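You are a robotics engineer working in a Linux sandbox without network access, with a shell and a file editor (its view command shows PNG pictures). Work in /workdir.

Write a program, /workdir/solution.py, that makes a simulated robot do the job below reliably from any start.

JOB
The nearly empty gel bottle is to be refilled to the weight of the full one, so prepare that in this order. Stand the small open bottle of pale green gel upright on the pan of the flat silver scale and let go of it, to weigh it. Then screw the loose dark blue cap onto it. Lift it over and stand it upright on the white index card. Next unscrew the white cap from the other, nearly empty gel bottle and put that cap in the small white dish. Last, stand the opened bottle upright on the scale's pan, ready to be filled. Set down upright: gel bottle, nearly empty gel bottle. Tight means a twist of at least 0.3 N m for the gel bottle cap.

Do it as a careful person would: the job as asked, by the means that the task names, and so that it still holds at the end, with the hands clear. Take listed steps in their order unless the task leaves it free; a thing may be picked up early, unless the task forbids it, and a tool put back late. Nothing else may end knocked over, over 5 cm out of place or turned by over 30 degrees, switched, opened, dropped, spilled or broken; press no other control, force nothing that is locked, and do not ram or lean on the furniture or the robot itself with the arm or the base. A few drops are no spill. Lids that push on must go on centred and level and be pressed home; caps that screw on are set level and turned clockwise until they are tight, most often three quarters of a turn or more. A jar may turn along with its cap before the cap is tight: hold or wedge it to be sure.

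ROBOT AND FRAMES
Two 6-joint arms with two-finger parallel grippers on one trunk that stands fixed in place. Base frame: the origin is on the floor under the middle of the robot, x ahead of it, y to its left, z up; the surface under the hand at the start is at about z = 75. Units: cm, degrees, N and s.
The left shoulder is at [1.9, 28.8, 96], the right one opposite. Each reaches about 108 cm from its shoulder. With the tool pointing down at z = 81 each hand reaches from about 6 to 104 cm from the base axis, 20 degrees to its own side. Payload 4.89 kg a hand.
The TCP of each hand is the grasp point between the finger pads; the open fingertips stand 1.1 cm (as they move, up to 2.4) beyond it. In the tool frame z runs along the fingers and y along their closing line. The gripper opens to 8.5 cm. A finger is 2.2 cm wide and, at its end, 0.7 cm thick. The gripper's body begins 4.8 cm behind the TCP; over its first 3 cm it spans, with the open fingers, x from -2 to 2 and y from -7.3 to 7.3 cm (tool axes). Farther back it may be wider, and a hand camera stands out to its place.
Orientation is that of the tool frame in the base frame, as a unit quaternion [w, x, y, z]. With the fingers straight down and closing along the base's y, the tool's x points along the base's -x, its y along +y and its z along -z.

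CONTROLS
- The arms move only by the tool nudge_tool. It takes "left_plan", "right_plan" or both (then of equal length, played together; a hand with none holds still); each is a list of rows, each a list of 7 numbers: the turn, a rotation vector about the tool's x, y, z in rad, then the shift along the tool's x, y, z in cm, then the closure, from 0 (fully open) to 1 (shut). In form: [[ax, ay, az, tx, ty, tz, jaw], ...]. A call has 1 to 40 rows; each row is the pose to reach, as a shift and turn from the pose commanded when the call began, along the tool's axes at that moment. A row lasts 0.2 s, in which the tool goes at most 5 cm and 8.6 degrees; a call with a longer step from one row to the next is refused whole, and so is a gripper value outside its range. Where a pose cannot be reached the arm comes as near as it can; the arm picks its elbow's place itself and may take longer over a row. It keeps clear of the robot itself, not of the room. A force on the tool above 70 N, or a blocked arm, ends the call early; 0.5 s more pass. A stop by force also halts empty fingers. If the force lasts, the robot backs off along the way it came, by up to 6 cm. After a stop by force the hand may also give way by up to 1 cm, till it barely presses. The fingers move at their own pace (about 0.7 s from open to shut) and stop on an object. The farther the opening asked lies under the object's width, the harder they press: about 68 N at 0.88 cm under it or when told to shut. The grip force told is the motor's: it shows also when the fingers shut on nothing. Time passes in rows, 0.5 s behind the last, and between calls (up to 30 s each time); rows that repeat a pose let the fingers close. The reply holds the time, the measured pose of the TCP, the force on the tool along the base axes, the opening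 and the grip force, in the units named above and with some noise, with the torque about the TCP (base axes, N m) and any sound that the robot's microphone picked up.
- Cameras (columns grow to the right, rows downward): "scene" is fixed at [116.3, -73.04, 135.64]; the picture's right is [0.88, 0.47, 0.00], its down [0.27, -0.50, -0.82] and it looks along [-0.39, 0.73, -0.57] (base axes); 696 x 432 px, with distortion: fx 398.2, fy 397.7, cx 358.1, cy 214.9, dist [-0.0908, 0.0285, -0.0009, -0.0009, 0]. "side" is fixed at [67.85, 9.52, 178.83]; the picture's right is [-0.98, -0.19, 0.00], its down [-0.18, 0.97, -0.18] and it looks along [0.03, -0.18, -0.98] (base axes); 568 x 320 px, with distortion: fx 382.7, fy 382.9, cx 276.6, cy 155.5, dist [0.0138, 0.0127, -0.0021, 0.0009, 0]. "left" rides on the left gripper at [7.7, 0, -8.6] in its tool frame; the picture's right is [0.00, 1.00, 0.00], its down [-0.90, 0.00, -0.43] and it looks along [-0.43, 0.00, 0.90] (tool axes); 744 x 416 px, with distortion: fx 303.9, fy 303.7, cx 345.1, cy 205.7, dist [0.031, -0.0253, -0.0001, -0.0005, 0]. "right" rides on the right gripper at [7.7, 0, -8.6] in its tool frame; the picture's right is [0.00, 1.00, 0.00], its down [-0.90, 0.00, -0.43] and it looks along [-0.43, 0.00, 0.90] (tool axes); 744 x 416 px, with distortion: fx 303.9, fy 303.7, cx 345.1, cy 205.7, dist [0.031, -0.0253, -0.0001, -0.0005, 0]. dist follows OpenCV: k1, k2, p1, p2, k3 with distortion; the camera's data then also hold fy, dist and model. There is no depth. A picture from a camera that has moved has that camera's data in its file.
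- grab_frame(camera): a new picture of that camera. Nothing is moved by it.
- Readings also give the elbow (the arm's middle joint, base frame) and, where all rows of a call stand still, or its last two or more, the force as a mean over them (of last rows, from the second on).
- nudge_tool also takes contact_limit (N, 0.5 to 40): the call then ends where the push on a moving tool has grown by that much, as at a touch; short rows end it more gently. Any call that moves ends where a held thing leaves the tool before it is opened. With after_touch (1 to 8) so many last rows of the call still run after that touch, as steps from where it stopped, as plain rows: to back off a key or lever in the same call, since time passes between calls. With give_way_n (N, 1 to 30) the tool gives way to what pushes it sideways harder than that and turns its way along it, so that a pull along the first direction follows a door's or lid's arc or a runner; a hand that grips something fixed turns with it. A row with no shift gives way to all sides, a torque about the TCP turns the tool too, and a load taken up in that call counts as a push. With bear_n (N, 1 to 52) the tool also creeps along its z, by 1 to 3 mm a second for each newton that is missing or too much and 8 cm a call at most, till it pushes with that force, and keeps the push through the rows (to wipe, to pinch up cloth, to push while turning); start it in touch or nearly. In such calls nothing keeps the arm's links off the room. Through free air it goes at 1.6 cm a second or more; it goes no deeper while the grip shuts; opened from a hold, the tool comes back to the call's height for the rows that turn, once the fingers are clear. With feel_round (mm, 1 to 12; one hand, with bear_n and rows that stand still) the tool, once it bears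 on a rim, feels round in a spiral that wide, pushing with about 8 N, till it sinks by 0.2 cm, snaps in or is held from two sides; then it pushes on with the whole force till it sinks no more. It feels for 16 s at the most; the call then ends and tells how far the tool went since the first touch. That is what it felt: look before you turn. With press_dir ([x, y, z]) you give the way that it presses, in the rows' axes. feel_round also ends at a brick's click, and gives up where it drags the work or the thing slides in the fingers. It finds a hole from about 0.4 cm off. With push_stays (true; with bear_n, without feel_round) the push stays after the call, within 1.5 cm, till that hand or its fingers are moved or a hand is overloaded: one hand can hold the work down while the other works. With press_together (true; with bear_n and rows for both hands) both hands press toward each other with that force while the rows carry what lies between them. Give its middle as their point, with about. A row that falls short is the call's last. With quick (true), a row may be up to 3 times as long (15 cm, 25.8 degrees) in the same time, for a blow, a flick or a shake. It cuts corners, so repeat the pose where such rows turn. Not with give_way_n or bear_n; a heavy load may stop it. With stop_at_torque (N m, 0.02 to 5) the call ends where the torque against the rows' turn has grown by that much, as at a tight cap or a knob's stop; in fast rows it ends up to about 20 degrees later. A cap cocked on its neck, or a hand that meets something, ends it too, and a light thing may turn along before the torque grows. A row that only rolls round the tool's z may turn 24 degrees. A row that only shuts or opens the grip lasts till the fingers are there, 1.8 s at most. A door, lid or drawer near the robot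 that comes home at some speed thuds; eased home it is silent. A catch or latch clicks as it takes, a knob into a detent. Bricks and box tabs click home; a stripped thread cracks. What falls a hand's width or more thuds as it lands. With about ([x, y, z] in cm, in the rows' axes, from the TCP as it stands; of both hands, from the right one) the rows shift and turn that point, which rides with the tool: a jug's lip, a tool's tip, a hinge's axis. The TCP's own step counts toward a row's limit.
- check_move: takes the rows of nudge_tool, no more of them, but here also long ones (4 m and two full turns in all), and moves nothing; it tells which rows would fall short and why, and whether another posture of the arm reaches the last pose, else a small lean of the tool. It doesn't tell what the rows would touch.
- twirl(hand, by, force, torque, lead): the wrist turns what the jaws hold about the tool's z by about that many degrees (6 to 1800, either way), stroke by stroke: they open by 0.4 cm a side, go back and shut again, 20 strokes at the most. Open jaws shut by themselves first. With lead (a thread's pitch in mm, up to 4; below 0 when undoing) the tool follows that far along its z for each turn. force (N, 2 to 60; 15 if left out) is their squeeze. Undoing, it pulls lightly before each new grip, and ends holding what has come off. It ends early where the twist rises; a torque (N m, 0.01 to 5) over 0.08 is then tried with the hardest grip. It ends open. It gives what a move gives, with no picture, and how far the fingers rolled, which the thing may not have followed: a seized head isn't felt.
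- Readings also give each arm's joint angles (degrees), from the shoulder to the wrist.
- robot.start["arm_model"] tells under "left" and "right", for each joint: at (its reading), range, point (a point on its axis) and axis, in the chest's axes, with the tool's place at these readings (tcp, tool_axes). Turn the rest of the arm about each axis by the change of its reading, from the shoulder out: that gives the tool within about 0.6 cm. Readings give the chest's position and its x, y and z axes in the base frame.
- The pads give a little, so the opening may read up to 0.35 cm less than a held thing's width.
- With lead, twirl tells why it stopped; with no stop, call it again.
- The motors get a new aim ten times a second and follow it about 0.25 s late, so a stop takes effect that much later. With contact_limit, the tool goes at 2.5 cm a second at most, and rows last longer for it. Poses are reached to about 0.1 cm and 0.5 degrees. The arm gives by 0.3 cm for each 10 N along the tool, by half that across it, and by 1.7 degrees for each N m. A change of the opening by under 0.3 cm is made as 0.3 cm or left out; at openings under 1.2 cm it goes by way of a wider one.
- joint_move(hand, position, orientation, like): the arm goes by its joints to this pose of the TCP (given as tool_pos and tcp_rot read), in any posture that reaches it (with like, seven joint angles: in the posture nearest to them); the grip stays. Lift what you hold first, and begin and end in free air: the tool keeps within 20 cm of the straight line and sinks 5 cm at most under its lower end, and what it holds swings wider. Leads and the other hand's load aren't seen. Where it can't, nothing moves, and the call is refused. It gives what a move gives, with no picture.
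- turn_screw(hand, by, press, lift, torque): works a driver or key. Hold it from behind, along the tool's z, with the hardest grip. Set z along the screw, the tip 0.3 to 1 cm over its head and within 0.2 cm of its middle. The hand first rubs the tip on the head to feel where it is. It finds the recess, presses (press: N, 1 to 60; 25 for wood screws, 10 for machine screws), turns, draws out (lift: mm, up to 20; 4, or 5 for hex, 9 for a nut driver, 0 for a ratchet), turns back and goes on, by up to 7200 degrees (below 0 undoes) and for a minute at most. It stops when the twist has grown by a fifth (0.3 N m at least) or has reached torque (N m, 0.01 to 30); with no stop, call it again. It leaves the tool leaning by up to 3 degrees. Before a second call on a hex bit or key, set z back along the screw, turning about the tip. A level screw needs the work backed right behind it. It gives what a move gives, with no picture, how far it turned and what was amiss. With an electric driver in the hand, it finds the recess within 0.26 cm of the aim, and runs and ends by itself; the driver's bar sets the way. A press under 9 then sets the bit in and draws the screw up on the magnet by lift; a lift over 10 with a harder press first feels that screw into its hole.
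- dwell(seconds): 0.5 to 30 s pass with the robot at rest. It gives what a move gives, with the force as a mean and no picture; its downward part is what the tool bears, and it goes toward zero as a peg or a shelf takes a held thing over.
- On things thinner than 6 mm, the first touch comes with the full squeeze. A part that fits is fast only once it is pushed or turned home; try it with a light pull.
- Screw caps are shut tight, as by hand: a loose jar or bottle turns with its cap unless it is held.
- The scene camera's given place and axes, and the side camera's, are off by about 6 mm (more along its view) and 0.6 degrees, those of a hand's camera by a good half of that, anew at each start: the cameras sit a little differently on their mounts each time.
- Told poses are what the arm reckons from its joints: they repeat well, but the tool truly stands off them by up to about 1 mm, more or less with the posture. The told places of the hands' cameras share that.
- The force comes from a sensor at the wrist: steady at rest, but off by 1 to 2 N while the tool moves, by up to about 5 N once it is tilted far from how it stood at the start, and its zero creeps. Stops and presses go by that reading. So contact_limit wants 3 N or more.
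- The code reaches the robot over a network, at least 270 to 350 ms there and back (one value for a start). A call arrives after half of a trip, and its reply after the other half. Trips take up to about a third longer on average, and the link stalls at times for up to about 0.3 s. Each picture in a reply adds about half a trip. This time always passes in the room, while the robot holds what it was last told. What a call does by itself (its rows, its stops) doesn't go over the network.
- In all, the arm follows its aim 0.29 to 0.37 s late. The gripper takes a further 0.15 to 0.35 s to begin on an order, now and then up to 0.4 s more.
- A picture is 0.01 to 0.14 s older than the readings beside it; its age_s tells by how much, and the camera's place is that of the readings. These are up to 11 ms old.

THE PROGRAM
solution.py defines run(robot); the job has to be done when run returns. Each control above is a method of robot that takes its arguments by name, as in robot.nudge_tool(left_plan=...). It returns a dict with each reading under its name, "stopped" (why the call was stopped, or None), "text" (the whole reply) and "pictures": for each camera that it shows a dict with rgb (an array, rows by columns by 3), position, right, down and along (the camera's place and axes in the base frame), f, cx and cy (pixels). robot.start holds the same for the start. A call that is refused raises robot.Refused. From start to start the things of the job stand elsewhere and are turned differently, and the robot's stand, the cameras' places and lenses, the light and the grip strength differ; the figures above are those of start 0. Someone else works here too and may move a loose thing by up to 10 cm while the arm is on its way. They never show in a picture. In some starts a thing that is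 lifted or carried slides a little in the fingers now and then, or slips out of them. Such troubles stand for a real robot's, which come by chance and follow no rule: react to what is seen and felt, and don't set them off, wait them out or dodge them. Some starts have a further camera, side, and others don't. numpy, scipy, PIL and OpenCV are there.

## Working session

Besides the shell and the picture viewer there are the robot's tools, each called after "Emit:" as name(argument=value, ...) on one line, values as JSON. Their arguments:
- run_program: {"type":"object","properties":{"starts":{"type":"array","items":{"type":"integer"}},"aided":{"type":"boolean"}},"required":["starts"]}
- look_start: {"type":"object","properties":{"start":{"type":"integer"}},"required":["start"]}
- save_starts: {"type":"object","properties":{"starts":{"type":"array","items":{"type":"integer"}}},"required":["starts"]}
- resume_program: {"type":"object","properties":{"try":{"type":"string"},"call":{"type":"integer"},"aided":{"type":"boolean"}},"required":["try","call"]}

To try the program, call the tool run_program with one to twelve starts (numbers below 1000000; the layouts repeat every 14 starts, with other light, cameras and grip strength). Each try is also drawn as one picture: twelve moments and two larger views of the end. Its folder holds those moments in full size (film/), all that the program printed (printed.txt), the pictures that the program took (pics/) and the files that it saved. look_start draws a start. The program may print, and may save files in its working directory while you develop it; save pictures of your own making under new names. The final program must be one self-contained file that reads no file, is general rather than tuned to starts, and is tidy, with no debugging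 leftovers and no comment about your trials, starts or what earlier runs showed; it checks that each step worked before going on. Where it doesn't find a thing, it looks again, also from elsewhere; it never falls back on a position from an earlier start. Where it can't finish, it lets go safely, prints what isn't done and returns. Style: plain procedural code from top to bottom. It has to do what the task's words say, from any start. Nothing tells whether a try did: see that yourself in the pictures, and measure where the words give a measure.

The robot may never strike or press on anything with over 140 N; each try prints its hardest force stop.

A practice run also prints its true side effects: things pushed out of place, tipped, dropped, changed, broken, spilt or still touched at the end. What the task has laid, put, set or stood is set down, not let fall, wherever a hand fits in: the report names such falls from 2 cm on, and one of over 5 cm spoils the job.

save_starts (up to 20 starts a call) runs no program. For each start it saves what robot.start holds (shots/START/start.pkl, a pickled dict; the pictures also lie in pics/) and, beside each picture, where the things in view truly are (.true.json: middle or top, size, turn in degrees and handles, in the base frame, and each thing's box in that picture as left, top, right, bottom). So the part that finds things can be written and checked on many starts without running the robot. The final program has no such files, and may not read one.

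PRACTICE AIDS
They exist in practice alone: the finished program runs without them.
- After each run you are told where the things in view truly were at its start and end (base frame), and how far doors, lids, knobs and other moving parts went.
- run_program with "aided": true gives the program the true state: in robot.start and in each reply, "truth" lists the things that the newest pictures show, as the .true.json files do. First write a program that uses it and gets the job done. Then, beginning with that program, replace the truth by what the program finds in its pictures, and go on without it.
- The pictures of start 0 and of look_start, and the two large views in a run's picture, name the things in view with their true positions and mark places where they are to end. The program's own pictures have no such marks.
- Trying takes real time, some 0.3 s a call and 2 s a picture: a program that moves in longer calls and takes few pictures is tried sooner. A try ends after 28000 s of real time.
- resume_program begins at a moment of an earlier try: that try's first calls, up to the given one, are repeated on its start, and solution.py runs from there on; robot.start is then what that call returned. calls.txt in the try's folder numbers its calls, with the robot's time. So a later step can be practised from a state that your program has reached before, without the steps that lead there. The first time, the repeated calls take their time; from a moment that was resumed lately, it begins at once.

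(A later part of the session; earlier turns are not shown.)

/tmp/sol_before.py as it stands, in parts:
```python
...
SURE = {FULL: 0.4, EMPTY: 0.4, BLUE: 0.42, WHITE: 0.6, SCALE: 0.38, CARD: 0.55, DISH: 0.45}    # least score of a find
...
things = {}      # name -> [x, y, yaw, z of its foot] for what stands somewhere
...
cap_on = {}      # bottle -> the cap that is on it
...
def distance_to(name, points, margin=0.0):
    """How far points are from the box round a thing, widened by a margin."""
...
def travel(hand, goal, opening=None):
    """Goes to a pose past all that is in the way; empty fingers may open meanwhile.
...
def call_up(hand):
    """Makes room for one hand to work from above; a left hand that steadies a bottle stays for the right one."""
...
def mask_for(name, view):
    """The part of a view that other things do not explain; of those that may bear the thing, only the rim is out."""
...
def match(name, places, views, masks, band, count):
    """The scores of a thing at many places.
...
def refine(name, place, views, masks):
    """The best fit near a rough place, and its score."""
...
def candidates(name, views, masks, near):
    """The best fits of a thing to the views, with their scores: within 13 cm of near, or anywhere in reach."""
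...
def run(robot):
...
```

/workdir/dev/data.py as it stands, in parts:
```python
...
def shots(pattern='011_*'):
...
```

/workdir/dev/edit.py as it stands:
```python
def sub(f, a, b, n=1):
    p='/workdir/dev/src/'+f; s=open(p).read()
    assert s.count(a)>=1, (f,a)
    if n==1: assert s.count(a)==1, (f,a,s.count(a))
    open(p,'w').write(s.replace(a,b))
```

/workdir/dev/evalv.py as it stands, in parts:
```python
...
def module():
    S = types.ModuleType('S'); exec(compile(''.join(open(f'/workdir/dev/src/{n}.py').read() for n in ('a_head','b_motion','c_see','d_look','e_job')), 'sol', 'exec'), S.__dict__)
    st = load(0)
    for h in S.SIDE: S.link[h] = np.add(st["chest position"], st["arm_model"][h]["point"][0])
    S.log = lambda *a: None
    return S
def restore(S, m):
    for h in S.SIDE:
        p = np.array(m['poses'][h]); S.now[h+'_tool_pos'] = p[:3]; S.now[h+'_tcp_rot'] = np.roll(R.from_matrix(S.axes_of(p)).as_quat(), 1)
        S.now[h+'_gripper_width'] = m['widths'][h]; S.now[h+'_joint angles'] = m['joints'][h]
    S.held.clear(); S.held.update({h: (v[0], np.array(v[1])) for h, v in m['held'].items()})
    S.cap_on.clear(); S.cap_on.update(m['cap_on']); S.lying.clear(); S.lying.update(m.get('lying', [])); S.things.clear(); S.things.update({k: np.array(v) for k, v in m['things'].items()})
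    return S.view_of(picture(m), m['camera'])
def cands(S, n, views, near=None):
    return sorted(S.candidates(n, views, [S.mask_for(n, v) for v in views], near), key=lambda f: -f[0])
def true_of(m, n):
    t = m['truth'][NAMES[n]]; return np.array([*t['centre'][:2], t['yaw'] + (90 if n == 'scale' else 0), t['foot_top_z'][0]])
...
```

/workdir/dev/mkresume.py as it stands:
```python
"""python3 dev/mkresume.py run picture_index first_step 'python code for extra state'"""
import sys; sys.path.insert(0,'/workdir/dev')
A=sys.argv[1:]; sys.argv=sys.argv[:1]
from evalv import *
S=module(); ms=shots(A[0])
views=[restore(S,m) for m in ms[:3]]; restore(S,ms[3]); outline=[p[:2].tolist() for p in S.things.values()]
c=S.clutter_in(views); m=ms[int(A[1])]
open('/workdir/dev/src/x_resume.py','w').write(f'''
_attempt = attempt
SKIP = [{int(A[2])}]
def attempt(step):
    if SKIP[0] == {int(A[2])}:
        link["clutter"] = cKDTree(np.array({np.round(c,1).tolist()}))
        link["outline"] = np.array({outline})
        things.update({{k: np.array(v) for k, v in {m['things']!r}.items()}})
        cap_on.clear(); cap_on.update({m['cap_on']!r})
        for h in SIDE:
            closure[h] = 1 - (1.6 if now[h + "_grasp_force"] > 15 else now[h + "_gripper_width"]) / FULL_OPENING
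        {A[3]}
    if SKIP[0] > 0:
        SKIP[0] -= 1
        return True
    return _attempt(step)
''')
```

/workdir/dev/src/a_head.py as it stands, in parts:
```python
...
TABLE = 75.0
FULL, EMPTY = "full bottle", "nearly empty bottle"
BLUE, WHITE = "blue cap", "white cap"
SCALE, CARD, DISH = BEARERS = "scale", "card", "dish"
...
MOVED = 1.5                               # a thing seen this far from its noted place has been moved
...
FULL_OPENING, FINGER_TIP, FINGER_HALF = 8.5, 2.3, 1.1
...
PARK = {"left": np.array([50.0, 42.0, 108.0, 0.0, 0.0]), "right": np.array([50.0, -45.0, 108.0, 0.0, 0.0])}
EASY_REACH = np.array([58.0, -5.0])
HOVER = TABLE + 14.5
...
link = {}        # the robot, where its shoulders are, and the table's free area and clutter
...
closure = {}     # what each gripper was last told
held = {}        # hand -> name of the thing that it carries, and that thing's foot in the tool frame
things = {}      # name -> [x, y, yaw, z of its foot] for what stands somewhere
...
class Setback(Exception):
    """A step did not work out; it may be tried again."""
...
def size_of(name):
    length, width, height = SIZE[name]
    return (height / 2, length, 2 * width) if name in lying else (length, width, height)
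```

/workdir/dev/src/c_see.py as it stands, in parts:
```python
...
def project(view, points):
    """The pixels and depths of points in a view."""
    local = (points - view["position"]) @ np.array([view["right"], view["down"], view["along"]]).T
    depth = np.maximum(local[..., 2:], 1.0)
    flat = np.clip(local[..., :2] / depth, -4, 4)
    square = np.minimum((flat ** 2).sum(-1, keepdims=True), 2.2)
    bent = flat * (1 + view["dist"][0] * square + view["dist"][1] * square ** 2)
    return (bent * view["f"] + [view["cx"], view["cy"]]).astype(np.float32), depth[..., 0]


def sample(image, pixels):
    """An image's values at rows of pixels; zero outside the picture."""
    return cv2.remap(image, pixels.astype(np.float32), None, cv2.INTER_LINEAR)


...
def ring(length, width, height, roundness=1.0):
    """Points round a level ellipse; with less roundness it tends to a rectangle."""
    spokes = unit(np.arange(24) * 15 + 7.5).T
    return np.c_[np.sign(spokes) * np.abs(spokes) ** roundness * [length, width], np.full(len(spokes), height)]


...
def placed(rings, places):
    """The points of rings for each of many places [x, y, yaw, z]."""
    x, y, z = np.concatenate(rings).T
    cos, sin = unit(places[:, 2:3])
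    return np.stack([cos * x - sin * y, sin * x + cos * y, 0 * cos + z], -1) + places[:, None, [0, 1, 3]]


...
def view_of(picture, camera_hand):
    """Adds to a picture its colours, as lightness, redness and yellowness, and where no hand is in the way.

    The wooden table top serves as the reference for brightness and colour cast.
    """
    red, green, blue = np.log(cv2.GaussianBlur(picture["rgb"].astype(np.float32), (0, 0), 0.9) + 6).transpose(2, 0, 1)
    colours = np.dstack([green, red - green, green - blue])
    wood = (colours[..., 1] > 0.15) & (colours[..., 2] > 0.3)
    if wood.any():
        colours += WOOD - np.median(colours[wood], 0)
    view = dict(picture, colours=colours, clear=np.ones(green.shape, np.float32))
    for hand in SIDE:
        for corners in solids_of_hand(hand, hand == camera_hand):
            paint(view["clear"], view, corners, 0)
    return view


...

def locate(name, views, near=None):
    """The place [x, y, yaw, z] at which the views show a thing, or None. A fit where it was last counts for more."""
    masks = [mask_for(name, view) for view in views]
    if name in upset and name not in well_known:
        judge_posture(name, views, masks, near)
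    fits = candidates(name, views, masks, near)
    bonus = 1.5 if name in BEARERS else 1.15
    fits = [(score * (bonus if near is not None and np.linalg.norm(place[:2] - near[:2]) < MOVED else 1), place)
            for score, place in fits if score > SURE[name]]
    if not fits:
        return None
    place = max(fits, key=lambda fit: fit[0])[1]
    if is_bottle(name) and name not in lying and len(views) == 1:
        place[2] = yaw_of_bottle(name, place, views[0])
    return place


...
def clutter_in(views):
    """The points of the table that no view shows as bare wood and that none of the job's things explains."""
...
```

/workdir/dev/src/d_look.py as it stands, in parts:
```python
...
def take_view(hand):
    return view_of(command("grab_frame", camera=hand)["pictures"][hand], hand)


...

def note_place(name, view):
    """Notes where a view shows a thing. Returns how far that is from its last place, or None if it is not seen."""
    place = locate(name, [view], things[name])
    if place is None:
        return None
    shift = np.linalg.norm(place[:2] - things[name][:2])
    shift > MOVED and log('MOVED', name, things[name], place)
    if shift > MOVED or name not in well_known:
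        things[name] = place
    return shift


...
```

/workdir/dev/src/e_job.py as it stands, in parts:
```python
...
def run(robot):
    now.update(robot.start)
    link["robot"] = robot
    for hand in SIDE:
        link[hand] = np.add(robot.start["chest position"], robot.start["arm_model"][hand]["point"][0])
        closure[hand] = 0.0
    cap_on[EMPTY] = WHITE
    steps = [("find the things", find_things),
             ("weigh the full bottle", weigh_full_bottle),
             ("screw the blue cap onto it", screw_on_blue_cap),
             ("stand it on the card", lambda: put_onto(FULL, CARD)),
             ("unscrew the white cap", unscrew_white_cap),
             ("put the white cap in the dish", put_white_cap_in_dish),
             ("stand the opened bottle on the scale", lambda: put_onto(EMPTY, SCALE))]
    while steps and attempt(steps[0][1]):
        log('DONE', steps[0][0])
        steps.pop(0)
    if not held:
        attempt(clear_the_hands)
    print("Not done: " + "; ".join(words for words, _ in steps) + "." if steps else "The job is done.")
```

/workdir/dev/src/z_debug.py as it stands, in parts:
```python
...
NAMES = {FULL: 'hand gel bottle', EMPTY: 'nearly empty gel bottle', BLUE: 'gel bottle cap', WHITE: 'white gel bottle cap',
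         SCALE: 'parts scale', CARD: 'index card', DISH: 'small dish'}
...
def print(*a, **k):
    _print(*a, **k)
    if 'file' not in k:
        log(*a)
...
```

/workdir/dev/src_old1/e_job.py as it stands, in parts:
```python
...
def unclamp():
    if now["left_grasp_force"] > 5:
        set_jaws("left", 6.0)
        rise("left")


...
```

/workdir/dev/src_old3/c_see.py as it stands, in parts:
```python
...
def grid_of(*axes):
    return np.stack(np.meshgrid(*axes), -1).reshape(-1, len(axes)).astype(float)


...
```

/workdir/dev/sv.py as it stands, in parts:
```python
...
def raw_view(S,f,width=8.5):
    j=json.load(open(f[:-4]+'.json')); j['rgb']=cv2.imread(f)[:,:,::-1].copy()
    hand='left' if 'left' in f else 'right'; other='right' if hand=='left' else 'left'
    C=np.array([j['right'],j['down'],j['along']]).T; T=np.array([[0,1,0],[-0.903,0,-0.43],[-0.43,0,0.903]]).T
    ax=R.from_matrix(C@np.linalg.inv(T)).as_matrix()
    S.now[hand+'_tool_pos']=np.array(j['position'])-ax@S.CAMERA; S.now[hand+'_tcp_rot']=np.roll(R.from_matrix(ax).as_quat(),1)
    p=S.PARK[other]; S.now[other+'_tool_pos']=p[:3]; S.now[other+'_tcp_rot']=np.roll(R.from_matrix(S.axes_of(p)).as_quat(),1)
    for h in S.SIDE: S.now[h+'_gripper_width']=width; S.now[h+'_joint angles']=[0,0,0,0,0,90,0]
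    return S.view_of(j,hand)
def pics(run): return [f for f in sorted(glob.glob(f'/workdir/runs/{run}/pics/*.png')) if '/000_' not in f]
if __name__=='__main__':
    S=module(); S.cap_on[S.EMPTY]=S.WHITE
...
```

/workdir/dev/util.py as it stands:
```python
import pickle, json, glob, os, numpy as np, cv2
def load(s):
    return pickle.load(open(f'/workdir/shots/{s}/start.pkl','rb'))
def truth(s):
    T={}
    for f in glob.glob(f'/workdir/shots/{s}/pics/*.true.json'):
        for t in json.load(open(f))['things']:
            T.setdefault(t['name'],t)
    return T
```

```bash
cd /workdir && ls runs | cut -d_ -f1 | sort | uniq -c | tr '\n' ' '; echo; cat > dev/cal0.py <<'EOF'
import sys; sys.path.insert(0,'/workdir/dev')
from data import *
import collections
lay=collections.defaultdict(list)
for p in ('011_*','012_*','016_*','021_*'):
    for d in sorted(glob.glob('/workdir/runs/'+p)):
        if not os.path.exists(d+'/meta.json'): continue
        m=json.load(open(d+'/meta.json'))[0]; s=int(d.split('start')[1])
        lay[s%14].append((d.split('/')[-1],{k:np.round(m['truth'][v]['centre'][:2],1).tolist() for k,v in NAMES.items() if v in m['truth']}))
for l in sorted(lay):
    print(l,[(r,t.get('card'),t.get('blue cap')) for r,t in lay[l]])
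EOF
python3 dev/cal0.py | cut -c1-330; cat dev/src/z_debug.py | head -70
```

```text
      1 002       1 003       1 004       1 005       1 006       1 007       1 008       1 009       4 010      12 011      12 012       1 013       1 014       1 015      12 016       4 017       6 018       1 019       1 020       6 021       1 022       1 023      12 024 
0 [('011_start14', [76.1, -39.5], [82.0, -11.0]), ('012_start28', [76.1, -39.5], [82.0, -11.0]), ('016_start42', [76.1, -39.5], [82.0, -11.0])]
1 [('011_start15', [76.1, -5.0], [82.0, -16.0]), ('012_start29', [76.1, -5.0], [82.0, -16.0]), ('016_start43', [76.1, -5.0], [82.0, -16.0]), ('021_start57', [76.1, -5.0], [82.0, -16.0])]
2 [('012_start30', [62.4, -44.1], [77.0, -11.0]), ('016_start44', [62.4, -44.1], [77.0, -11.0]), ('021_start58', [62.4, -44.1], [77.0, -11.0])]
3 [('011_start17', [66.3, -16.1], [82.0, -11.0]), ('012_start31', [66.3, -16.1], [82.0, -11.0]), ('016_start45', [66.3, -16.1], [82.0, -11.0]), ('021_start59', [66.3, -16.1], [82.0, -11.0])]
4 [('011_start18', [64.0, -47.5], [82.0, -16.0]), ('012_start32', [64.0, -47.5], [82.0, -16.0]), ('016_start46', [64.0, -47.5], [82.0, -16.0]), ('021_start60', [64.0, -47.5], [82.0, -16.0])]
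5 [('011_start19', [69.0, -4.2], [77.0, -11.0]), ('012_start33', [69.0, -4.2], [77.0, -11.0]), ('016_start47', [69.0, -4.2], [77.0, -11.0]), ('021_start61', [69.0, -4.2], [77.0, -11.0])]
6 [('011_start20', [74.3, -30.1], [82.0, -16.0]), ('012_start34', [74.3, -30.1], [82.0, -16.0]), ('016_start48', [74.3, -30.1], [82.0, -16.0]), ('021_start62', [74.3, -30.1], [82.0, -16.0])]
7 [('011_start21', [65.3, -6.1], None), ('012_start35', [65.3, -6.1], [87.0, -11.0]), ('016_start49', [65.3, -6.1], None)]
8 [('011_start22', [79.8, -32.3], None), ('012_start36', [79.8, -32.3], None), ('016_start50', [79.8, -32.3], None)]
9 [('011_start23', [74.0, -27.3], [77.0, -11.0]), ('012_start37', [74.0, -27.3], [77.0, -11.0])]
10 [('011_start24', [74.2, -27.9], [87.0, -16.0]), ('012_start38', [74.2, -27.9], [87.0, -16.0])]
11 [('011_start25', [55.3, -26.5], [77.0, -21.0]), ('016_start39', [55.3, -26.5], [77.0, -21.0])]
12 [('011_start26', [55.8, -23.5], [77.0, -21.0]), ('016_start40', [55.8, -23.5], [77.0, -21.0])]
13 [('012_start27', [65.9, -47.6], [77.0, -16.0]), ('016_start41', [65.9, -47.6], [77.0, -16.0])]


# ---------------------------------------------------------------- development wrapper
import json, traceback
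np.set_printoptions(precision=2, suppress=True, linewidth=200)
TRUE = globals().get('TRUE', {})
META = []
NAMES = {FULL: 'hand gel bottle', EMPTY: 'nearly empty gel bottle', BLUE: 'gel bottle cap', WHITE: 'white gel bottle cap',
         SCALE: 'parts scale', CARD: 'index card', DISH: 'small dish'}
FITS = []
if 'candidates' in globals():
    _candidates = candidates
    def candidates(*a):
        FITS[:] = _candidates(*a)
        return FITS[:]
LOG, CALLS = open('log.txt', 'w'), open('replies.txt', 'w')
N = [0]
def log(*a):
    print('[%3d %4.0f]' % (N[0], now.get('clock', 0)), *a, file=LOG, flush=True)
_print = print
def print(*a, **k):
    _print(*a, **k)
    if 'file' not in k:
        log(*a)
_command = command
def command(control, **arguments):
    reply = _command(control, **arguments)
    N[0] += 1
    hand = 'left' if 'left_plan' in arguments or arguments.get('hand') == 'left' or arguments.get('camera') == 'left' else 'right'
    print(N[0], control, '%.1f' % now['clock'], '>'.join(f.name for f in traceback.extract_stack()[-5:-1]), hand, pose_of(hand), 'w', now[hand + '_gripper_width'], 'g', now[hand + '_grasp_force'],
          'F', now[hand + '_wrist_force'], 'T', now[hand + '_wrist_torque'], reply.get('stopped') or '', file=CALLS, flush=True)
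    for t in reply.get('truth', []):
        old = TRUE.get(t['name'])
        mine = {v: k for k, v in globals().get('NAMES', {}).items()}.get(t['name'])
        if control == 'grab_frame' and 'centre' in t and old and np.linalg.norm(np.subtract(old['centre'], t['centre'])) > 0.5:
            if mine in things and np.linalg.norm(things[mine][:2] - t['centre'][:2]) > 1.0:
                log('TRUTH CHANGED', t['name'], old['centre'], t['centre'], t.get('tilt'), 'hands', pose_of('left'), pose_of('right'))
        for h in held:
            if control == 'grab_frame' and held[h][0] == mine:
                log('load', mine, 'off', np.r_[t['centre'][:2], t['foot_top_z'][0]] - foot_of_load(h), 'tilt', t.get('tilt'))
        TRUE[t['name']] = t
    if reply.get('stopped') and 'as much as was asked' not in reply['stopped']:
        log('STOP', control, reply['stopped'])
    for line in reply['text'].split('\n'):
        if 'sound' in line or 'heard' in line:
            log('SOUND', line)
    if control == 'grab_frame':
        cam = arguments['camera']
        META.append(dict(camera=cam, clock=now['clock'], truth={k: v for k, v in TRUE.items()}, fresh=[t['name'] for t in reply.get('truth', [])],
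                         poses={h: pose_of(h).tolist() for h in SIDE}, widths={h: now[h + '_gripper_width'] for h in SIDE},
                         joints={h: now[h + '_joint angles'] for h in SIDE},
                         held={h: [v[0], v[1].tolist()] for h, v in held.items()}, cap_on=dict(cap_on), lying=sorted(lying),
                         things={k: v.tolist() for k, v in things.items()},
                         stack=[f.name for f in traceback.extract_stack()][-8:]))
    return reply
_locate = locate
def locate(name, views, near=None, *a, **k):
    place = _locate(name, views, near, *a, **k)
    t = TRUE.get(NAMES[name])
    scores = [round(float(f[0]), 2) for f in FITS]
    if place is None:
        log('NOTFOUND', name, 'pic', len(META) - 1, scores, t and t['centre'])
    elif t and np.linalg.norm(place[:2] - t['centre'][:2]) > (1.0 if len(views) == 1 else 1.5):
        log('VISERR', name, 'pic', len(META) - 1, place[:2] - t['centre'][:2], scores)
    if META:
        META[-1].setdefault('asked', []).append([name, len(views), None if near is None else list(map(float, near)), None if place is None else list(map(float, place))])
    return place
_run = run
def run(robot):
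    for t in robot.start.get('truth', []):
```

```bash
cd /workdir && cat > dev/cal1.py <<'EOF'
import sys; sys.path.insert(0,'/workdir/dev')
B=sys.argv[1:]; sys.argv=sys.argv[:1]
from sv import *
import collections
def truths():
    lay=collections.defaultdict(dict)
    for p in ('011_*','012_*','016_*'):
        for d in sorted(glob.glob('/workdir/runs/'+p)):
            M=json.load(open(d+'/meta.json')); s=int(d.split('start')[1])
            for k,v in NAMES.items():
                if v in M[2]['truth']: lay[s%14].setdefault(k,np.array(M[2]['truth'][v]['centre'][:2]))
    return lay
LAY=truths()
RUNS=sorted(d.split('/')[-1] for p in os.environ.get('RUNS','011 012 016 021 024').split() for d in glob.glob(f'/workdir/runs/{p}_*'))
def shifted(view,d):
    return dict(view,position=np.array(view['position'])+d@np.array([view['right'],view['down'],view['along']]))
def calib(S,views):
    masks=[v['clear'] for v in views]
    places={n:max(S.candidates(n,views,masks,None),key=lambda f:f[0])[1] for n in S.BEARERS}
    def F(d):
        vs=[shifted(v,d) for v in views]
        return sum(S.refine(n,places[n],vs,masks)[0] for n in places)
    d=np.zeros(3)
    for step in (0.5,0.25):
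        for ax in (2,0,1):
            d=max([d+k*step*np.eye(3)[ax] for k in range(-2,3)],key=F)
    return d
def report(S,views,T):
    S.things.clear(); out={}
    for n in (S.SCALE,S.CARD,S.DISH,S.EMPTY,S.FULL,S.BLUE):
        fits=cands(S,n,views); ds=[np.linalg.norm(f[1][:2]-T[n]) for f in fits]
        r=[(f[0],x,f[1]) for f,x in zip(fits,ds) if x<2.5]; w=max([f[0] for f,x in zip(fits,ds) if x>3.5]+[0])
        out[n]=(r[0][0] if r else 0,w,r[0][1] if r else np.nan); S.things[n]=r[0][2] if r else fits[0][1]
    return out
def one(run):
    S=module(); S.cap_on[S.EMPTY]=S.WHITE; T=LAY[int(run.split('start')[1])%14]
    views=[raw_view(S,f) for f in pics(run)[:3]]
    a=report(S,views,T); t0=time.time(); d=calib(S,views); dt=time.time()-t0
    return run,d,dt,a,report(S,[shifted(v,d) for v in views],T)
def summary(res,cols=(3,4)):
    for n in res[0][3]:
        for c in cols:
            x=np.array([r[c][n] for r in res]); i=np.argmin(x[:,0]-x[:,1])
            print('%-12s %d score min %.2f p10 %.2f med %.2f | wrong med %.2f max %.2f | margin %.2f (%s) p10 %.2f| err med %.2f max %.2f'%(n[-12:],c,x[:,0].min(),np.percentile(x[:,0],10),np.median(x[:,0]),np.median(x[:,1]),x[:,1].max(),(x[:,0]-x[:,1]).min(),res[i][0][-2:],np.percentile(x[:,0]-x[:,1],10),np.nanmedian(x[:,2]),np.nanmax(x[:,2])))
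if __name__=='__main__':
    from multiprocessing import Pool
    cv2.setNumThreads(1)
    with Pool(2) as p: res=p.map(one,RUNS,chunksize=1)
    pickle.dump(res,open('/workdir/dev/cal1.pkl','wb'))
    summary(res); D=np.array([r[1] for r in res]); print('mean',D.mean(0),'sd',D.std(0),'dt',np.mean([r[2] for r in res]))
    print([(r[0][-2:],r[1].tolist()) for r in res if np.abs(r[1]).max()>=1])
EOF
export OMP_NUM_THREADS=1 OPENBLAS_NUM_THREADS=1; time timeout 570 python3 dev/cal1.py
```

```text
real	9m30.028s
user	0m1.482s
sys	0m0.293s
```

```bash
cd /workdir && pkill -f cal1.py; export OMP_NUM_THREADS=1 OPENBLAS_NUM_THREADS=1; RUNS=024 timeout 570 python3 dev/cal1.py
```

```text
scale        3 score min 0.43 p10 0.53 med 0.82 | wrong med 0.00 max 0.35 | margin 0.43 (70) p10 0.44| err med 0.39 max 1.34
scale        4 score min 0.82 p10 0.88 med 0.93 | wrong med 0.00 max 0.51 | margin 0.46 (69) p10 0.51| err med 0.30 max 0.51
card         3 score min 0.77 p10 0.81 med 0.96 | wrong med 0.33 max 0.53 | margin 0.34 (67) p10 0.41| err med 0.50 max 0.94
card         4 score min 0.95 p10 0.98 med 0.99 | wrong med 0.34 max 0.57 | margin 0.41 (67) p10 0.44| err med 0.25 max 0.36
dish         3 score min 0.63 p10 0.71 med 0.76 | wrong med 0.41 max 0.46 | margin 0.21 (74) p10 0.25| err med 0.50 max 1.39
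dish         4 score min 0.65 p10 0.74 med 0.85 | wrong med 0.38 max 0.47 | margin 0.23 (74) p10 0.28| err med 0.45 max 1.08
empty bottle 3 score min 0.57 p10 0.67 med 0.86 | wrong med 0.42 max 0.52 | margin 0.05 (72) p10 0.25| err med 0.43 max 1.00
empty bottle 4 score min 0.77 p10 0.79 med 0.90 | wrong med 0.41 max 0.53 | margin 0.28 (66) p10 0.36| err med 0.22 max 0.71
full bottle  3 score min 0.62 p10 0.85 med 0.91 | wrong med 0.61 max 0.66 | margin 0.01 (72) p10 0.25| err med 0.28 max 1.13
full bottle  4 score min 0.89 p10 0.90 med 0.93 | wrong med 0.63 max 0.67 | margin 0.23 (64) p10 0.26| err med 0.22 max 0.45
blue cap     3 score min 0.24 p10 0.27 med 0.60 | wrong med 0.16 max 0.38 | margin -0.01 (72) p10 0.12| err med 0.47 max 0.92
blue cap     4 score min 0.30 p10 0.49 med 0.69 | wrong med 0.16 max 0.38 | margin 0.16 (63) p10 0.21| err med 0.25 max 0.60
mean [ 0.1875     -0.14583333 -0.02083333] sd [0.23105284 0.29682931 0.61625831] dt 16.992137531439464
[('66', [0.25, -0.25, 1.0]), ('67', [-0.25, -0.25, -1.0]), ('72', [0.25, -0.5, -1.25])]
```

```bash
cd /workdir && cat > dev/cal2.py <<'EOF'
import sys; sys.path.insert(0,'/workdir/dev')
B=sys.argv[1:]; sys.argv=sys.argv[:1]
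from evalv import *
def shifted(view,d):
    return dict(view,position=np.array(view['position'])+d@np.array([view['right'],view['down'],view['along']]))
def one(run):
    S=module(); out=[]
    for m in shots(run)[3:]:
        if not m.get('asked'): continue
        view=restore(S,m); n,_,near,got=m['asked'][-1]
        if near is None or got is None: continue
        t=true_of(m,n); mask=S.mask_for(n,view); row=[]
        for dz in (-1.0,0,1.0):
            v=shifted(view,np.array([0,0,dz])); s,p=S.refine(n,np.array(got),[v],[mask]); row+=[s,np.linalg.norm(p[:2]-t[:2])]
        kind='side' if m['poses'][m['camera']][4] < -40 else 'hover' if 'lower_onto' in m['stack'] else 'loaded' if m['held'] else 'inspect'
        out.append((n,kind,m['camera'],row))
    return out
if __name__=='__main__':
    from multiprocessing import Pool
    cv2.setNumThreads(1); S=module()
    runs=sorted({m['run'] for p in B for m in shots(p)})
    with Pool(2) as p: res=sum(p.map(one,runs,chunksize=1),[])
    for key in sorted({r[:3] for r in res}):
        x=np.array([r[3] for r in res if r[:3]==key]); sc=x[:,::2]; er=x[:,1::2]
        print('%-12s %-7s %-5s n=%3d sure %.2f min'%(key[0][-12:],key[1],key[2],len(x),S.SURE[key[0]]),sc.min(0).round(2),'below',(sc<S.SURE[key[0]]).sum(0),'err max',er.max(0).round(1))
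EOF
export OMP_NUM_THREADS=1 OPENBLAS_NUM_THREADS=1; time timeout 570 python3 dev/cal2.py '012_*' '016_*'
```

```text
blue cap     hover   right n= 27 sure 0.42 min [0.6  0.56 0.48] below [0 0 0] err max [0.8 0.8 0.9]
blue cap     inspect right n= 25 sure 0.42 min [0.91 0.77 0.65] below [0 0 0] err max [0.8 0.9 1.2]
card         inspect right n= 46 sure 0.55 min [0.61 0.95 0.72] below [0 0 0] err max [1.  0.8 1.1]
card         loaded  right n= 23 sure 0.55 min [0.69 0.68 0.62] below [0 0 0] err max [1.  0.7 1.2]
dish         inspect left  n= 21 sure 0.45 min [0.62 0.68 0.77] below [0 0 0] err max [1.1 1.1 0.9]
dish         inspect right n= 21 sure 0.45 min [0.64 0.81 0.9 ] below [0 0 0] err max [1.  0.9 0.8]
dish         loaded  left  n= 10 sure 0.45 min [0.49 0.53 0.47] below [0 0 0] err max [1.6 1.  1.1]
dish         loaded  right n= 13 sure 0.45 min [0.63 0.72 0.62] below [0 0 0] err max [0.7 0.8 1. ]
full bottle  hover   left  n= 37 sure 0.40 min [0.67 0.62 0.5 ] below [0 0 0] err max [0.9 0.9 1.5]
full bottle  hover   right n= 60 sure 0.40 min [0.71 0.63 0.49] below [0 0 0] err max [0.8 0.8 0.7]
full bottle  inspect left  n= 32 sure 0.40 min [0.76 0.71 0.62] below [0 0 0] err max [1.  0.8 0.7]
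full bottle  inspect right n= 39 sure 0.40 min [0.62 0.54 0.4 ] below [0 0 0] err max [0.8 0.9 1.1]
full bottle  side    left  n= 24 sure 0.40 min [0.73 0.77 0.75] below [0 0 0] err max [1.  0.9 1.3]
empty bottle hover   left  n= 25 sure 0.40 min [0.67 0.66 0.65] below [0 0 0] err max [0.9 0.8 0.7]
empty bottle hover   right n= 46 sure 0.40 min [0.72 0.68 0.64] below [0 0 0] err max [0.9 0.9 0.7]
empty bottle inspect left  n= 25 sure 0.40 min [0.59 0.55 0.45] below [0 0 0] err max [1.1 0.9 0.9]
empty bottle inspect right n= 22 sure 0.40 min [0.5  0.41 0.35] below [0 0 1] err max [0.8 0.8 0.8]
empty bottle side    left  n= 23 sure 0.40 min [0.87 0.88 0.88] below [0 0 0] err max [1.1 0.8 1.2]
scale        inspect left  n= 56 sure 0.38 min [0.49 0.64 0.5 ] below [0 0 0] err max [1.1 0.9 0.9]
scale        inspect right n= 17 sure 0.38 min [0.52 0.73 0.5 ] below [0 0 0] err max [0.8 0.8 1.1]
scale        loaded  left  n= 37 sure 0.38 min [0.42 0.46 0.42] below [0 0 0] err max [2.  2.2 2.5]
scale        loaded  right n= 10 sure 0.38 min [0.54 0.56 0.53] below [0 0 0] err max [1.2 1.1 1.8]
white cap    hover   left  n= 10 sure 0.60 min [0.91 0.91 0.92] below [0 0 0] err max [1.1 0.7 1. ]
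white cap    hover   right n=  8 sure 0.60 min [0.93 0.93 0.94] below [0 0 0] err max [0.7 0.7 0.9]
white cap    inspect left  n= 10 sure 0.60 min [0.98 0.99 0.99] below [0 0 0] err max [1.2 0.9 0.8]
white cap    inspect right n= 13 sure 0.60 min [0.97 0.97 0.97] below [0 0 0] err max [0.7 1.  1.2]
real	1m34.838s
user	2m51.991s
sys	0m5.470s
```

```bash
cd /workdir && cat > dev/cal3.py <<'EOF'
import sys; sys.path.insert(0,'/workdir/dev')
C=sys.argv[1:]; sys.argv=sys.argv[:1]
from cal1 import *
def search(F,steps=(0.5,0.25)):
    d=np.zeros(3)
    for step in steps:
        for ax in (2,0,1):
            d=max([d+k*step*np.eye(3)[ax] for k in range(-2,3)],key=lambda d:F(d)-0.02*d@d)
    return d
def one(run):
    S=module(); S.cap_on[S.EMPTY]=S.WHITE; T=LAY[int(run.split('start')[1])%14]
    views=[raw_view(S,f) for f in pics(run)[:3]]; masks=[v['clear'] for v in views]
    places={n:max(S.candidates(n,views,masks,np.r_[T[n],0,75]),key=lambda f:f[0])[1] for n in S.BEARERS}
    dr=search(lambda d:sum(S.refine(n,places[n],[shifted(v,d) for v in views],masks)[0] for n in places))
    vs=[shifted(v,dr) for v in views]
    for n in (S.SCALE,S.CARD,S.DISH,S.EMPTY,S.FULL,S.BLUE): S.things[n]=cands(S,n,vs,np.r_[T[n],0,75])[0][1]
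    lv=raw_view(S,f'/workdir/runs/{run}/pics/000_left.png'); lm={n:S.mask_for(n,lv) for n in S.things}
    dl=search(lambda d:sum(S.match(n,S.things[n][None],[shifted(lv,d)],[lm[n]],0.3,48)[0] for n in S.BEARERS),(0.5,0.25,0.25))
    out=[]
    for m in shots(run)[3:]:
        if not m.get('asked'): continue
        view=restore(S,m); n,_,near,got=m['asked'][-1]
        if near is None or got is None: continue
        t=true_of(m,n); mask=S.mask_for(n,view); row=[]
        for d in (np.zeros(3),dl if m['camera']=='left' else dr):
            v=shifted(view,d); s,p=S.refine(n,np.array(got),[v],[mask]); row+=[s,np.linalg.norm(p[:2]-t[:2])]
        kind='side' if m['poses'][m['camera']][4] < -40 else 'hover' if 'lower_onto' in m['stack'] else 'loaded' if m['held'] else 'inspect'
        out.append((n,kind,m['camera'],row,run))
    return run,dr,dl,np.round(lv['position']),out
if __name__=='__main__':
    from multiprocessing import Pool
    cv2.setNumThreads(1)
    with Pool(2) as p: rr=p.map(one,RUNS,chunksize=1)
    for r in rr: print(r[0][-2:],r[1],r[2],r[3])
    res=sum([r[4] for r in rr],[])
    for key in sorted({r[:3] for r in res}):
        x=np.array([r[3] for r in res if r[:3]==key]); sc=x[:,::2]; er=x[:,1::2]
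        print('%-12s %-7s %-5s n=%3d min'%(key[0][-12:],key[1],key[2],len(x)),sc.min(0).round(2),'err mean',er.mean(0).round(2),'max',er.max(0).round(1))
EOF
export OMP_NUM_THREADS=1 OPENBLAS_NUM_THREADS=1; time RUNS='012 016' timeout 570 python3 dev/cal3.py
```

```text
27 [0.5 0.  0.5] [0. 0. 0.] [ 53.  20. 113.]
28 [ 0.    0.   -0.75] [0.75 0.75 0.  ] [ 46.  17. 120.]
29 [0.5  0.   0.25] [0.   0.25 0.5 ] [ 51.  28. 119.]
30 [-0.25 -0.75 -0.25] [-0.25  0.    0.5 ] [ 53.  20. 114.]
31 [-0.25  0.    0.  ] [0.   0.5  1.25] [ 43.  24. 117.]
32 [0.5 0.5 0. ] [0.   0.   0.25] [ 47.  10. 111.]
33 [0. 0. 0.] [ 0.    0.   -0.25] [ 47.  25. 117.]
34 [0.   0.   0.25] [-0.75 -0.5   0.5 ] [ 47.  12. 120.]
35 [-0.5  -0.25  0.25] [ 0.  0. -1.] [ 54.  15. 110.]
36 [ 0.5   0.5  -0.25] [0.75 0.   0.25] [ 49.  18. 113.]
37 [0.25 0.   0.5 ] [0. 0. 0.] [ 56.  24. 111.]
38 [ 0.25 -0.25 -0.5 ] [0.5  0.   1.25] [ 46.  17. 120.]
39 [ 0.   -0.25 -0.25] [0. 0. 0.] [ 57.  30. 120.]
40 [0. 0. 0.] [-0.5  -0.25  0.  ] [ 50.  16. 113.]
41 [ 0.25 -0.5   0.5 ] [1. 0. 0.] [ 45.  19. 120.]
42 [ 0.25  0.   -0.25] [ 0.    0.   -0.25] [ 59.  20. 112.]
43 [0.25 0.   0.25] [ 0.   -0.25  0.  ] [ 49.  23. 117.]
44 [0.5  0.   0.25] [-0.25 -0.25  1.  ] [ 47.  11. 121.]
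45 [0.25 0.   0.25] [-0.25  0.25  0.25] [ 51.  35. 114.]
46 [-0.25  0.25  0.  ] [0.   0.25 0.  ] [ 48.   9. 118.]
47 [ 0.25 -0.25 -1.  ] [-0.25  0.25  0.  ] [ 53.  39. 121.]
48 [ 0.25 -0.25 -0.5 ] [ 0.   -0.25  0.5 ] [ 47.  14. 114.]
49 [0.   0.   0.25] [-0.25  0.    1.25] [ 54.  16. 118.]
50 [0.   0.25 0.75] [0.   0.   1.25] [ 52.  22. 113.]
blue cap     hover   right n= 27 min [0.56 0.54] err mean [0.34 0.21] max [0.8 0.5]
blue cap     inspect right n= 25 min [0.77 0.79] err mean [0.36 0.25] max [0.9 0.5]
card         inspect right n= 46 min [0.95 0.99] err mean [0.35 0.2 ] max [0.8 0.5]
card         loaded  right n= 23 min [0.68 0.98] err mean [0.35 0.21] max [0.7 0.4]
dish         inspect left  n= 21 min [0.68 0.63] err mean [0.4  0.44] max [1.1 1.1]
dish         inspect right n= 21 min [0.81 0.78] err mean [0.35 0.24] max [0.9 0.4]
dish         loaded  left  n= 10 min [0.53 0.49] err mean [0.38 0.4 ] max [1.  0.7]
dish         loaded  right n= 13 min [0.72 0.72] err mean [0.36 0.32] max [0.8 0.6]
full bottle  hover   left  n= 37 min [0.62 0.61] err mean [0.37 0.42] max [0.9 0.9]
full bottle  hover   right n= 60 min [0.63 0.67] err mean [0.34 0.32] max [0.8 0.6]
full bottle  inspect left  n= 32 min [0.71 0.7 ] err mean [0.35 0.38] max [0.8 0.8]
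full bottle  inspect right n= 39 min [0.54 0.58] err mean [0.41 0.31] max [0.9 0.8]
full bottle  side    left  n= 24 min [0.77 0.77] err mean [0.4  0.45] max [0.9 1. ]
empty bottle hover   left  n= 25 min [0.66 0.66] err mean [0.37 0.37] max [0.8 0.9]
empty bottle hover   right n= 46 min [0.68 0.68] err mean [0.34 0.28] max [0.9 0.6]
empty bottle inspect left  n= 25 min [0.55 0.48] err mean [0.38 0.37] max [0.9 0.7]
empty bottle inspect right n= 22 min [0.41 0.41] err mean [0.38 0.3 ] max [0.8 0.6]
empty bottle side    left  n= 23 min [0.88 0.88] err mean [0.38 0.41] max [0.8 1. ]
scale        inspect left  n= 56 min [0.64 0.5 ] err mean [0.4  0.35] max [0.9 0.9]
scale        inspect right n= 17 min [0.73 0.95] err mean [0.3 0.2] max [0.8 0.4]
scale        loaded  left  n= 37 min [0.46 0.43] err mean [0.58 0.8 ] max [2.2 2.1]
scale        loaded  right n= 10 min [0.56 0.81] err mean [0.4  0.25] max [1.1 0.4]
white cap    hover   left  n= 10 min [0.91 0.91] err mean [0.4  0.45] max [0.7 0.7]
white cap    hover   right n=  8 min [0.93 0.93] err mean [0.4  0.25] max [0.7 0.3]
white cap    inspect left  n= 10 min [0.99 0.99] err mean [0.43 0.43] max [0.9 0.8]
white cap    inspect right n= 13 min [0.97 0.98] err mean [0.35 0.25] max [1.  0.4]
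real	5m28.904s
user	10m1.870s
sys	0m15.240s
```

```bash
cd /workdir && cp -r dev/src dev/src_old4 && cp solution.py dev/solution_v1.py && cat dev/src/c_aided.py | head -60; grep -n "survey\|clutter_in" dev/src/*.py dev/mock.py dev/mkresume.py | cut -c1-170; cat dev/edit.py dev/build.sh
```

```text
# ---------------------------------------------------------------- aided stand-in for vision
import json
TRUE = {}
NAMES = {FULL: 'hand gel bottle', EMPTY: 'nearly empty gel bottle', BLUE: 'gel bottle cap', WHITE: 'white gel bottle cap',
         SCALE: 'parts scale', CARD: 'index card', DISH: 'small dish'}
RNG = np.random.default_rng()
BIAS = {h: RNG.normal(0, 0.2, 3) for h in SIDE}


def locate(name, views, near=None, radius=14.0):
    for view in views[::-1]:
        t = view['truth'].get(NAMES[name])
        if t is not None:
            if abs(t.get('tilt', 0)) > 25:
                log('TILTED', name, t)
                return None
            xy = np.add(t['centre'][:2], (view['axes'] @ BIAS[view['hand']])[:2]) + RNG.normal(0, 0.07, 2)
            yaw = t['yaw'] + (90 if name == SCALE else 0) + RNG.normal(0, 6 if name in (FULL, EMPTY) else 1)
            return np.array([*xy, yaw, t['foot_top_z'][0]])


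def is_gone(name, view):
    t = view['truth'].get(NAMES[name])
    return t is not None and np.linalg.norm(things[name][:2] - pose_of(view['hand'])[:2]) < 18 and np.linalg.norm(things[name][:2] - t['centre'][:2]) > 2


def clutter_in(views):
    w = TRUE.get('large steel washer')
    return np.add(w['centre'][:2] if w else [0, 0], 3.2 * unit(np.arange(0, 360, 20)).T)


def view_of(picture, hand):
    return dict(hand=hand, axes=measured(hand)[1], truth={t['name']: t for t in now.get('truth', [])})


dev/src/c_aided.py:27:def clutter_in(views):
dev/src/c_see.py:277:def clutter_in(views):
dev/src/d_look.py:21:def survey(names, least_views):
dev/src/d_look.py:76:            survey([name], 6)
dev/src/e_job.py:418:    link["clutter"] = cKDTree(clutter_in(survey([SCALE, CARD, DISH, EMPTY, FULL, BLUE], 3)))
dev/mkresume.py:7:c=S.clutter_in(views); m=ms[int(A[1])]
def sub(f, a, b, n=1):
    p='/workdir/dev/src/'+f; s=open(p).read()
    assert s.count(a)>=1, (f,a)
    if n==1: assert s.count(a)==1, (f,a,s.count(a))
    open(p,'w').write(s.replace(a,b))
#!/bin/bash
cd /workdir; cat dev/src/{a_head,b_motion,c_see,d_look,e_job,z_debug}.py $( [ -n "$1" ] && echo dev/src/$1.py ) > solution.py; python3 -c "import ast;ast.parse(open('/workdir/solution.py').read())"
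```

```bash
cd /workdir && cat > /tmp/ed.py <<'EOF'
import sys; sys.path.insert(0,'/workdir/dev')
from edit import sub
sub('a_head.py','''EASY_REACH =''','''LOOKOUTS = [(60, -28, 0), (60, 0, 0), (66, 4, 50), (72, -30, 70), (70, 2, -40), (72, -45, 20)]    # x, y, heading
EASY_REACH =''')
sub('a_head.py','''held = {} ''','''mount = {}       # how far each hand's camera sits from its told place, along the camera's own axes
held = {} ''')
sub('c_see.py','''view["along"]]).T
    depth''','''view["along"]]).T
    local -= mount[view["hand"]]
    depth''')
sub('c_see.py','''view = dict(picture, colours=colours,''','''view = dict(picture, hand=camera_hand, colours=colours,''')
old=open('/workdir/dev/src/c_see.py').read(); i=old.index('def clutter_in(views):')
open('/workdir/dev/src/c_see.py','w').write(old[:i]+'''def clutter_in(views):
    """The points of the table that are covered by something other than the job's things."""
    points = grid_of(np.arange(40, 118, 0.7), np.arange(-68, 58, 0.7), [TABLE])
    explained = np.min([distance_to(name, points) for name in things], 0) < 1.5
    return points[is_covered(points, views) & ~explained, :2]


def calibrate(hand, views):
    """Finds the shift of a hand's camera on its mount at which its views agree best about the large things."""
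    masks = [view["clear"] for view in views]
    places = {name: max(candidates(name, views, masks, None), key=lambda fit: fit[0])[1] for name in BEARERS}

    def merit(shift):
        mount[hand] = shift
        return sum(refine(name, places[name], views, masks)[0] for name in BEARERS) - 0.02 * shift @ shift

    for step in (0.5, 0.25):
        for axis in np.eye(3)[::-1]:
            mount[hand] = max([mount[hand] + k * step * axis for k in range(-2, 3)], key=merit)
    log('mount', mount[hand])
''')
sub('c_see.py','''def locate(name, views, near=None):
    """The place [x, y, yaw, z] at which the views show a thing, or None. A fit where it was last counts for more."""
''','''def is_covered(points, views):
    """For points on the table, whether they are in view, and yet no view shows bare wood there."""
    seen, wood = np.zeros((2, len(points)), bool)
    for view in views:
        pixels = project(view, points[:, None])[0]
        light, red, yellow = sample(view["colours"], pixels)[:, 0].T
        clear = sample(mask_for(None, view), pixels)[:, 0] > 0.99
        seen |= clear
        wood |= clear & (red > 0.15) & (yellow > 0.15) & (light > -0.7)
    return seen & ~wood


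def credit(name, place, views, near):
    """The weight of a fit: more where the thing was last; in a wide search, less if it does not stand free."""
    if near is not None:
        return (1.5 if name in BEARERS else 1.15) if np.linalg.norm(place[:2] - near[:2]) < MOVED else 1.0
    radius = size_of(name)[0] + 2
    return 1.0 if name in BEARERS else 1 - is_covered(placed([ring(radius, radius, 0)], place[None])[0], views).mean()


def locate(name, views, near=None):
    """The place [x, y, yaw, z] at which the views show a thing, or None."""
''')
sub('c_see.py','''    fits = candidates(name, views, masks, near)
    bonus = 1.5 if name in BEARERS else 1.15
    fits = [(score * (bonus if near is not None and np.linalg.norm(place[:2] - near[:2]) < MOVED else 1), place)
            for score, place in fits if score > SURE[name]]
''','''    fits = [(score, score * credit(name, place, views, near), place)
            for score, place in candidates(name, views, masks, near)]
    fits = [(weighted, place) for score, weighted, place in fits if min(score, weighted) > SURE[name]]
''')
old=open('/workdir/dev/src/d_look.py').read(); i=old.index('def survey('); j=old.index('def note_place')
print(old[i:j])
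open('/workdir/dev/src/d_look.py','w').write(old[:i]+'''def overview(x, y, heading):
    unclamp()
    call_up("right")
    travel("right", np.array([x, y, TABLE + 33, heading, 0.0]), FULL_OPENING)
    return take_view("right")


def survey(names, views):
    """Searches overviews of the table for the named things, and adds further ones as long as a thing is missing."""
    for name in names:
        place = locate(name, views)
        while place is None and len(views) < len(LOOKOUTS):
            views.append(overview(*LOOKOUTS[len(views)]))
            place = locate(name, views)
        if place is None:
            raise Setback(f"could not find the {name}")
        things[name] = place


'''+old[j:])
sub('d_look.py','survey([name], 6)','survey([name], [overview(*lookout) for lookout in LOOKOUTS])')
sub('e_job.py','''    link["clutter"] = cKDTree(clutter_in(survey([SCALE, CARD, DISH, EMPTY, FULL, BLUE], 3)))
''','''    things.clear()
    views = [overview(*lookout) for lookout in LOOKOUTS[:3]]
    calibrate("right", views)
    survey([SCALE, CARD, DISH, EMPTY, FULL, BLUE], views)
    link["clutter"] = cKDTree(clutter_in(views))
''')
sub('e_job.py','''        closure[hand] = 0.0
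''','''        closure[hand] = 0.0
        mount[hand] = np.zeros(3)
''')
open('/workdir/dev/src/c_aided.py','a').write('''def calibrate(hand, views):
    pass


''')
s=open('/workdir/dev/evalv.py').read().replace("    S.log = lambda *a: None\n","    S.log = lambda *a: None\n    for h in S.SIDE: S.mount[h] = np.zeros(3)\n"); open('/workdir/dev/evalv.py','w').write(s)
EOF
python3 /tmp/ed.py; cat > dev/cal4.py <<'EOF'
import sys; sys.path.insert(0,'/workdir/dev')
C=sys.argv[1:]; sys.argv=sys.argv[:1]
from cal1 import *
def one(run):
    S=module(); S.cap_on[S.EMPTY]=S.WHITE; T=LAY[int(run.split('start')[1])%14]
    views=[raw_view(S,f) for f in pics(run)[:3]]
    t0=time.time(); S.calibrate('right',views); dt=time.time()-t0; out={}
    for n in (S.SCALE,S.CARD,S.DISH,S.EMPTY,S.FULL,S.BLUE):
        fits=[(s*S.credit(n,p,views,None),p,S.credit(n,p,views,None)) for s,p in cands(S,n,views)]; fits.sort(key=lambda f:-f[0]); ds=[np.linalg.norm(f[1][:2]-T[n]) for f in fits]
        r=[(f[0],x,f[1],f[2]) for f,x in zip(fits,ds) if x<2.5]; w=max([(f[0],tuple(np.round(f[1][:2]).tolist())) for f,x in zip(fits,ds) if x>3.5]+[(0,())])
        out[n]=(r[0][0] if r else 0,w[0],r[0][1] if r else np.nan); out[n+'x']=(w[1],r[0][3] if r else 0); S.things[n]=r[0][2] if r else fits[0][1]
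    return run,S.mount['right'],dt,{k:v for k,v in out.items() if k[-1]!='x'},out
if __name__=='__main__':
    from multiprocessing import Pool
    cv2.setNumThreads(1); S=module()
    with Pool(2) as p: res=p.map(one,RUNS,chunksize=1)
    pickle.dump(res,open('/workdir/dev/cal4.pkl','wb'))
    summary(res,(3,)); D=np.array([r[1] for r in res]); print('mean',D.mean(0),'sd',D.std(0),'dt',np.mean([r[2] for r in res]))
    for n in res[0][3]:
        print(n,'least credit',min(r[4][n+'x'][1] for r in res),'low',[(r[0][-2:],round(float(r[3][n][0]),2)) for r in res if r[3][n][0]<S.SURE[n]+0.1],'wrong',[(r[0][-2:],round(float(r[3][n][1]),2),r[4][n+'x'][0]) for r in sorted(res,key=lambda r:-r[3][n][1])[:4]])
EOF
export OMP_NUM_THREADS=1 OPENBLAS_NUM_THREADS=1; python3 dev/cal4.py
```

```text
def survey(names, least_views):
    """Searches the table from high up for the named things, from more places as long as one is missing."""
    views, missing = [], list(names)
    unclamp()
    call_up("right")
    for x, y, heading in ((60, -28, 0), (60, 0, 0), (66, 4, 50), (72, -30, 70), (70, 2, -40), (72, -45, 20)):
        travel("right", np.array([x, y, TABLE + 33, heading, 0.0]), FULL_OPENING)
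        views.append(take_view("right"))
        for name in missing[:] if len(views) >= least_views else ():
            place = locate(name, views)
            if place is not None:
                things[name] = place
                missing.remove(name)
        if not missing:
            return views
    raise Setback("could not find the " + " and the ".join(missing))
Still running in the background as job /tmp/bash_jobs.1000/bcbaa0b85537 (pid 7532).
```

```bash
tail -n 14 /tmp/bash_jobs.1000/bcbaa0b85537/stdout | cut -c1-400; cat /tmp/bash_jobs.1000/bcbaa0b85537/stderr | tail
```

```text
scale        3 score min 0.81 p10 0.87 med 0.94 | wrong med 0.00 max 0.55 | margin 0.34 (44) p10 0.46| err med 0.32 max 0.63
card         3 score min 0.86 p10 0.97 med 0.99 | wrong med 0.34 max 0.59 | margin 0.39 (40) p10 0.47| err med 0.22 max 0.50
dish         3 score min 0.65 p10 0.73 med 0.86 | wrong med 0.43 max 0.56 | margin 0.23 (74) p10 0.29| err med 0.41 max 1.13
empty bottle 3 score min 0.75 p10 0.80 med 0.87 | wrong med 0.30 max 0.49 | margin 0.36 (66) p10 0.43| err med 0.22 max 0.76
full bottle  3 score min 0.83 p10 0.88 med 0.91 | wrong med 0.44 max 0.52 | margin 0.36 (22) p10 0.42| err med 0.22 max 0.60
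blue cap     3 score min 0.15 p10 0.47 med 0.67 | wrong med 0.08 max 0.27 | margin 0.07 (35) p10 0.35| err med 0.22 max 0.76
mean [ 0.17592593 -0.02314815  0.03703704] sd [0.2990325  0.29763154 0.47240374] dt 17.682099510122228
scale least credit 1.0 low [] wrong [('59', 0.55, (73.0, 34.0)), ('44', 0.51, (54.0, 25.0)), ('50', 0.51, (79.0, 27.0)), ('64', 0.51, (79.0, 27.0))]
card least credit 1.0 low [] wrong [('25', 0.59, (81.0, 42.0)), ('40', 0.59, (81.0, 42.0)), ('67', 0.57, (81.0, 43.0)), ('68', 0.57, (81.0, 43.0))]
dish least credit 1.0 low [] wrong [('36', 0.56, (111.0, -26.0)), ('69', 0.47, (110.0, -28.0)), ('47', 0.46, (110.0, -25.0)), ('44', 0.46, (112.0, -23.0))]
nearly empty bottle least credit 0.9166666666666666 low [] wrong [('66', 0.49, (87.0, 36.0)), ('24', 0.48, (87.0, 36.0)), ('38', 0.47, (87.0, 36.0)), ('50', 0.46, (87.0, 44.0))]
full bottle least credit 0.9166666666666666 low [] wrong [('22', 0.52, (90.0, 47.0)), ('66', 0.52, (57.0, -50.0)), ('35', 0.5, (57.0, -49.0)), ('64', 0.49, (57.0, -49.0))]
blue cap least credit 1.0 low [('21', 0.43), ('35', 0.15), ('49', 0.29), ('58', 0.44), ('63', 0.3), ('72', 0.43)] wrong [('59', 0.27, (98.0, -62.0)), ('45', 0.24, (98.0, -62.0)), ('17', 0.23, (96.0, -60.0)), ('73', 0.23, (98.0, -61.0))]
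```

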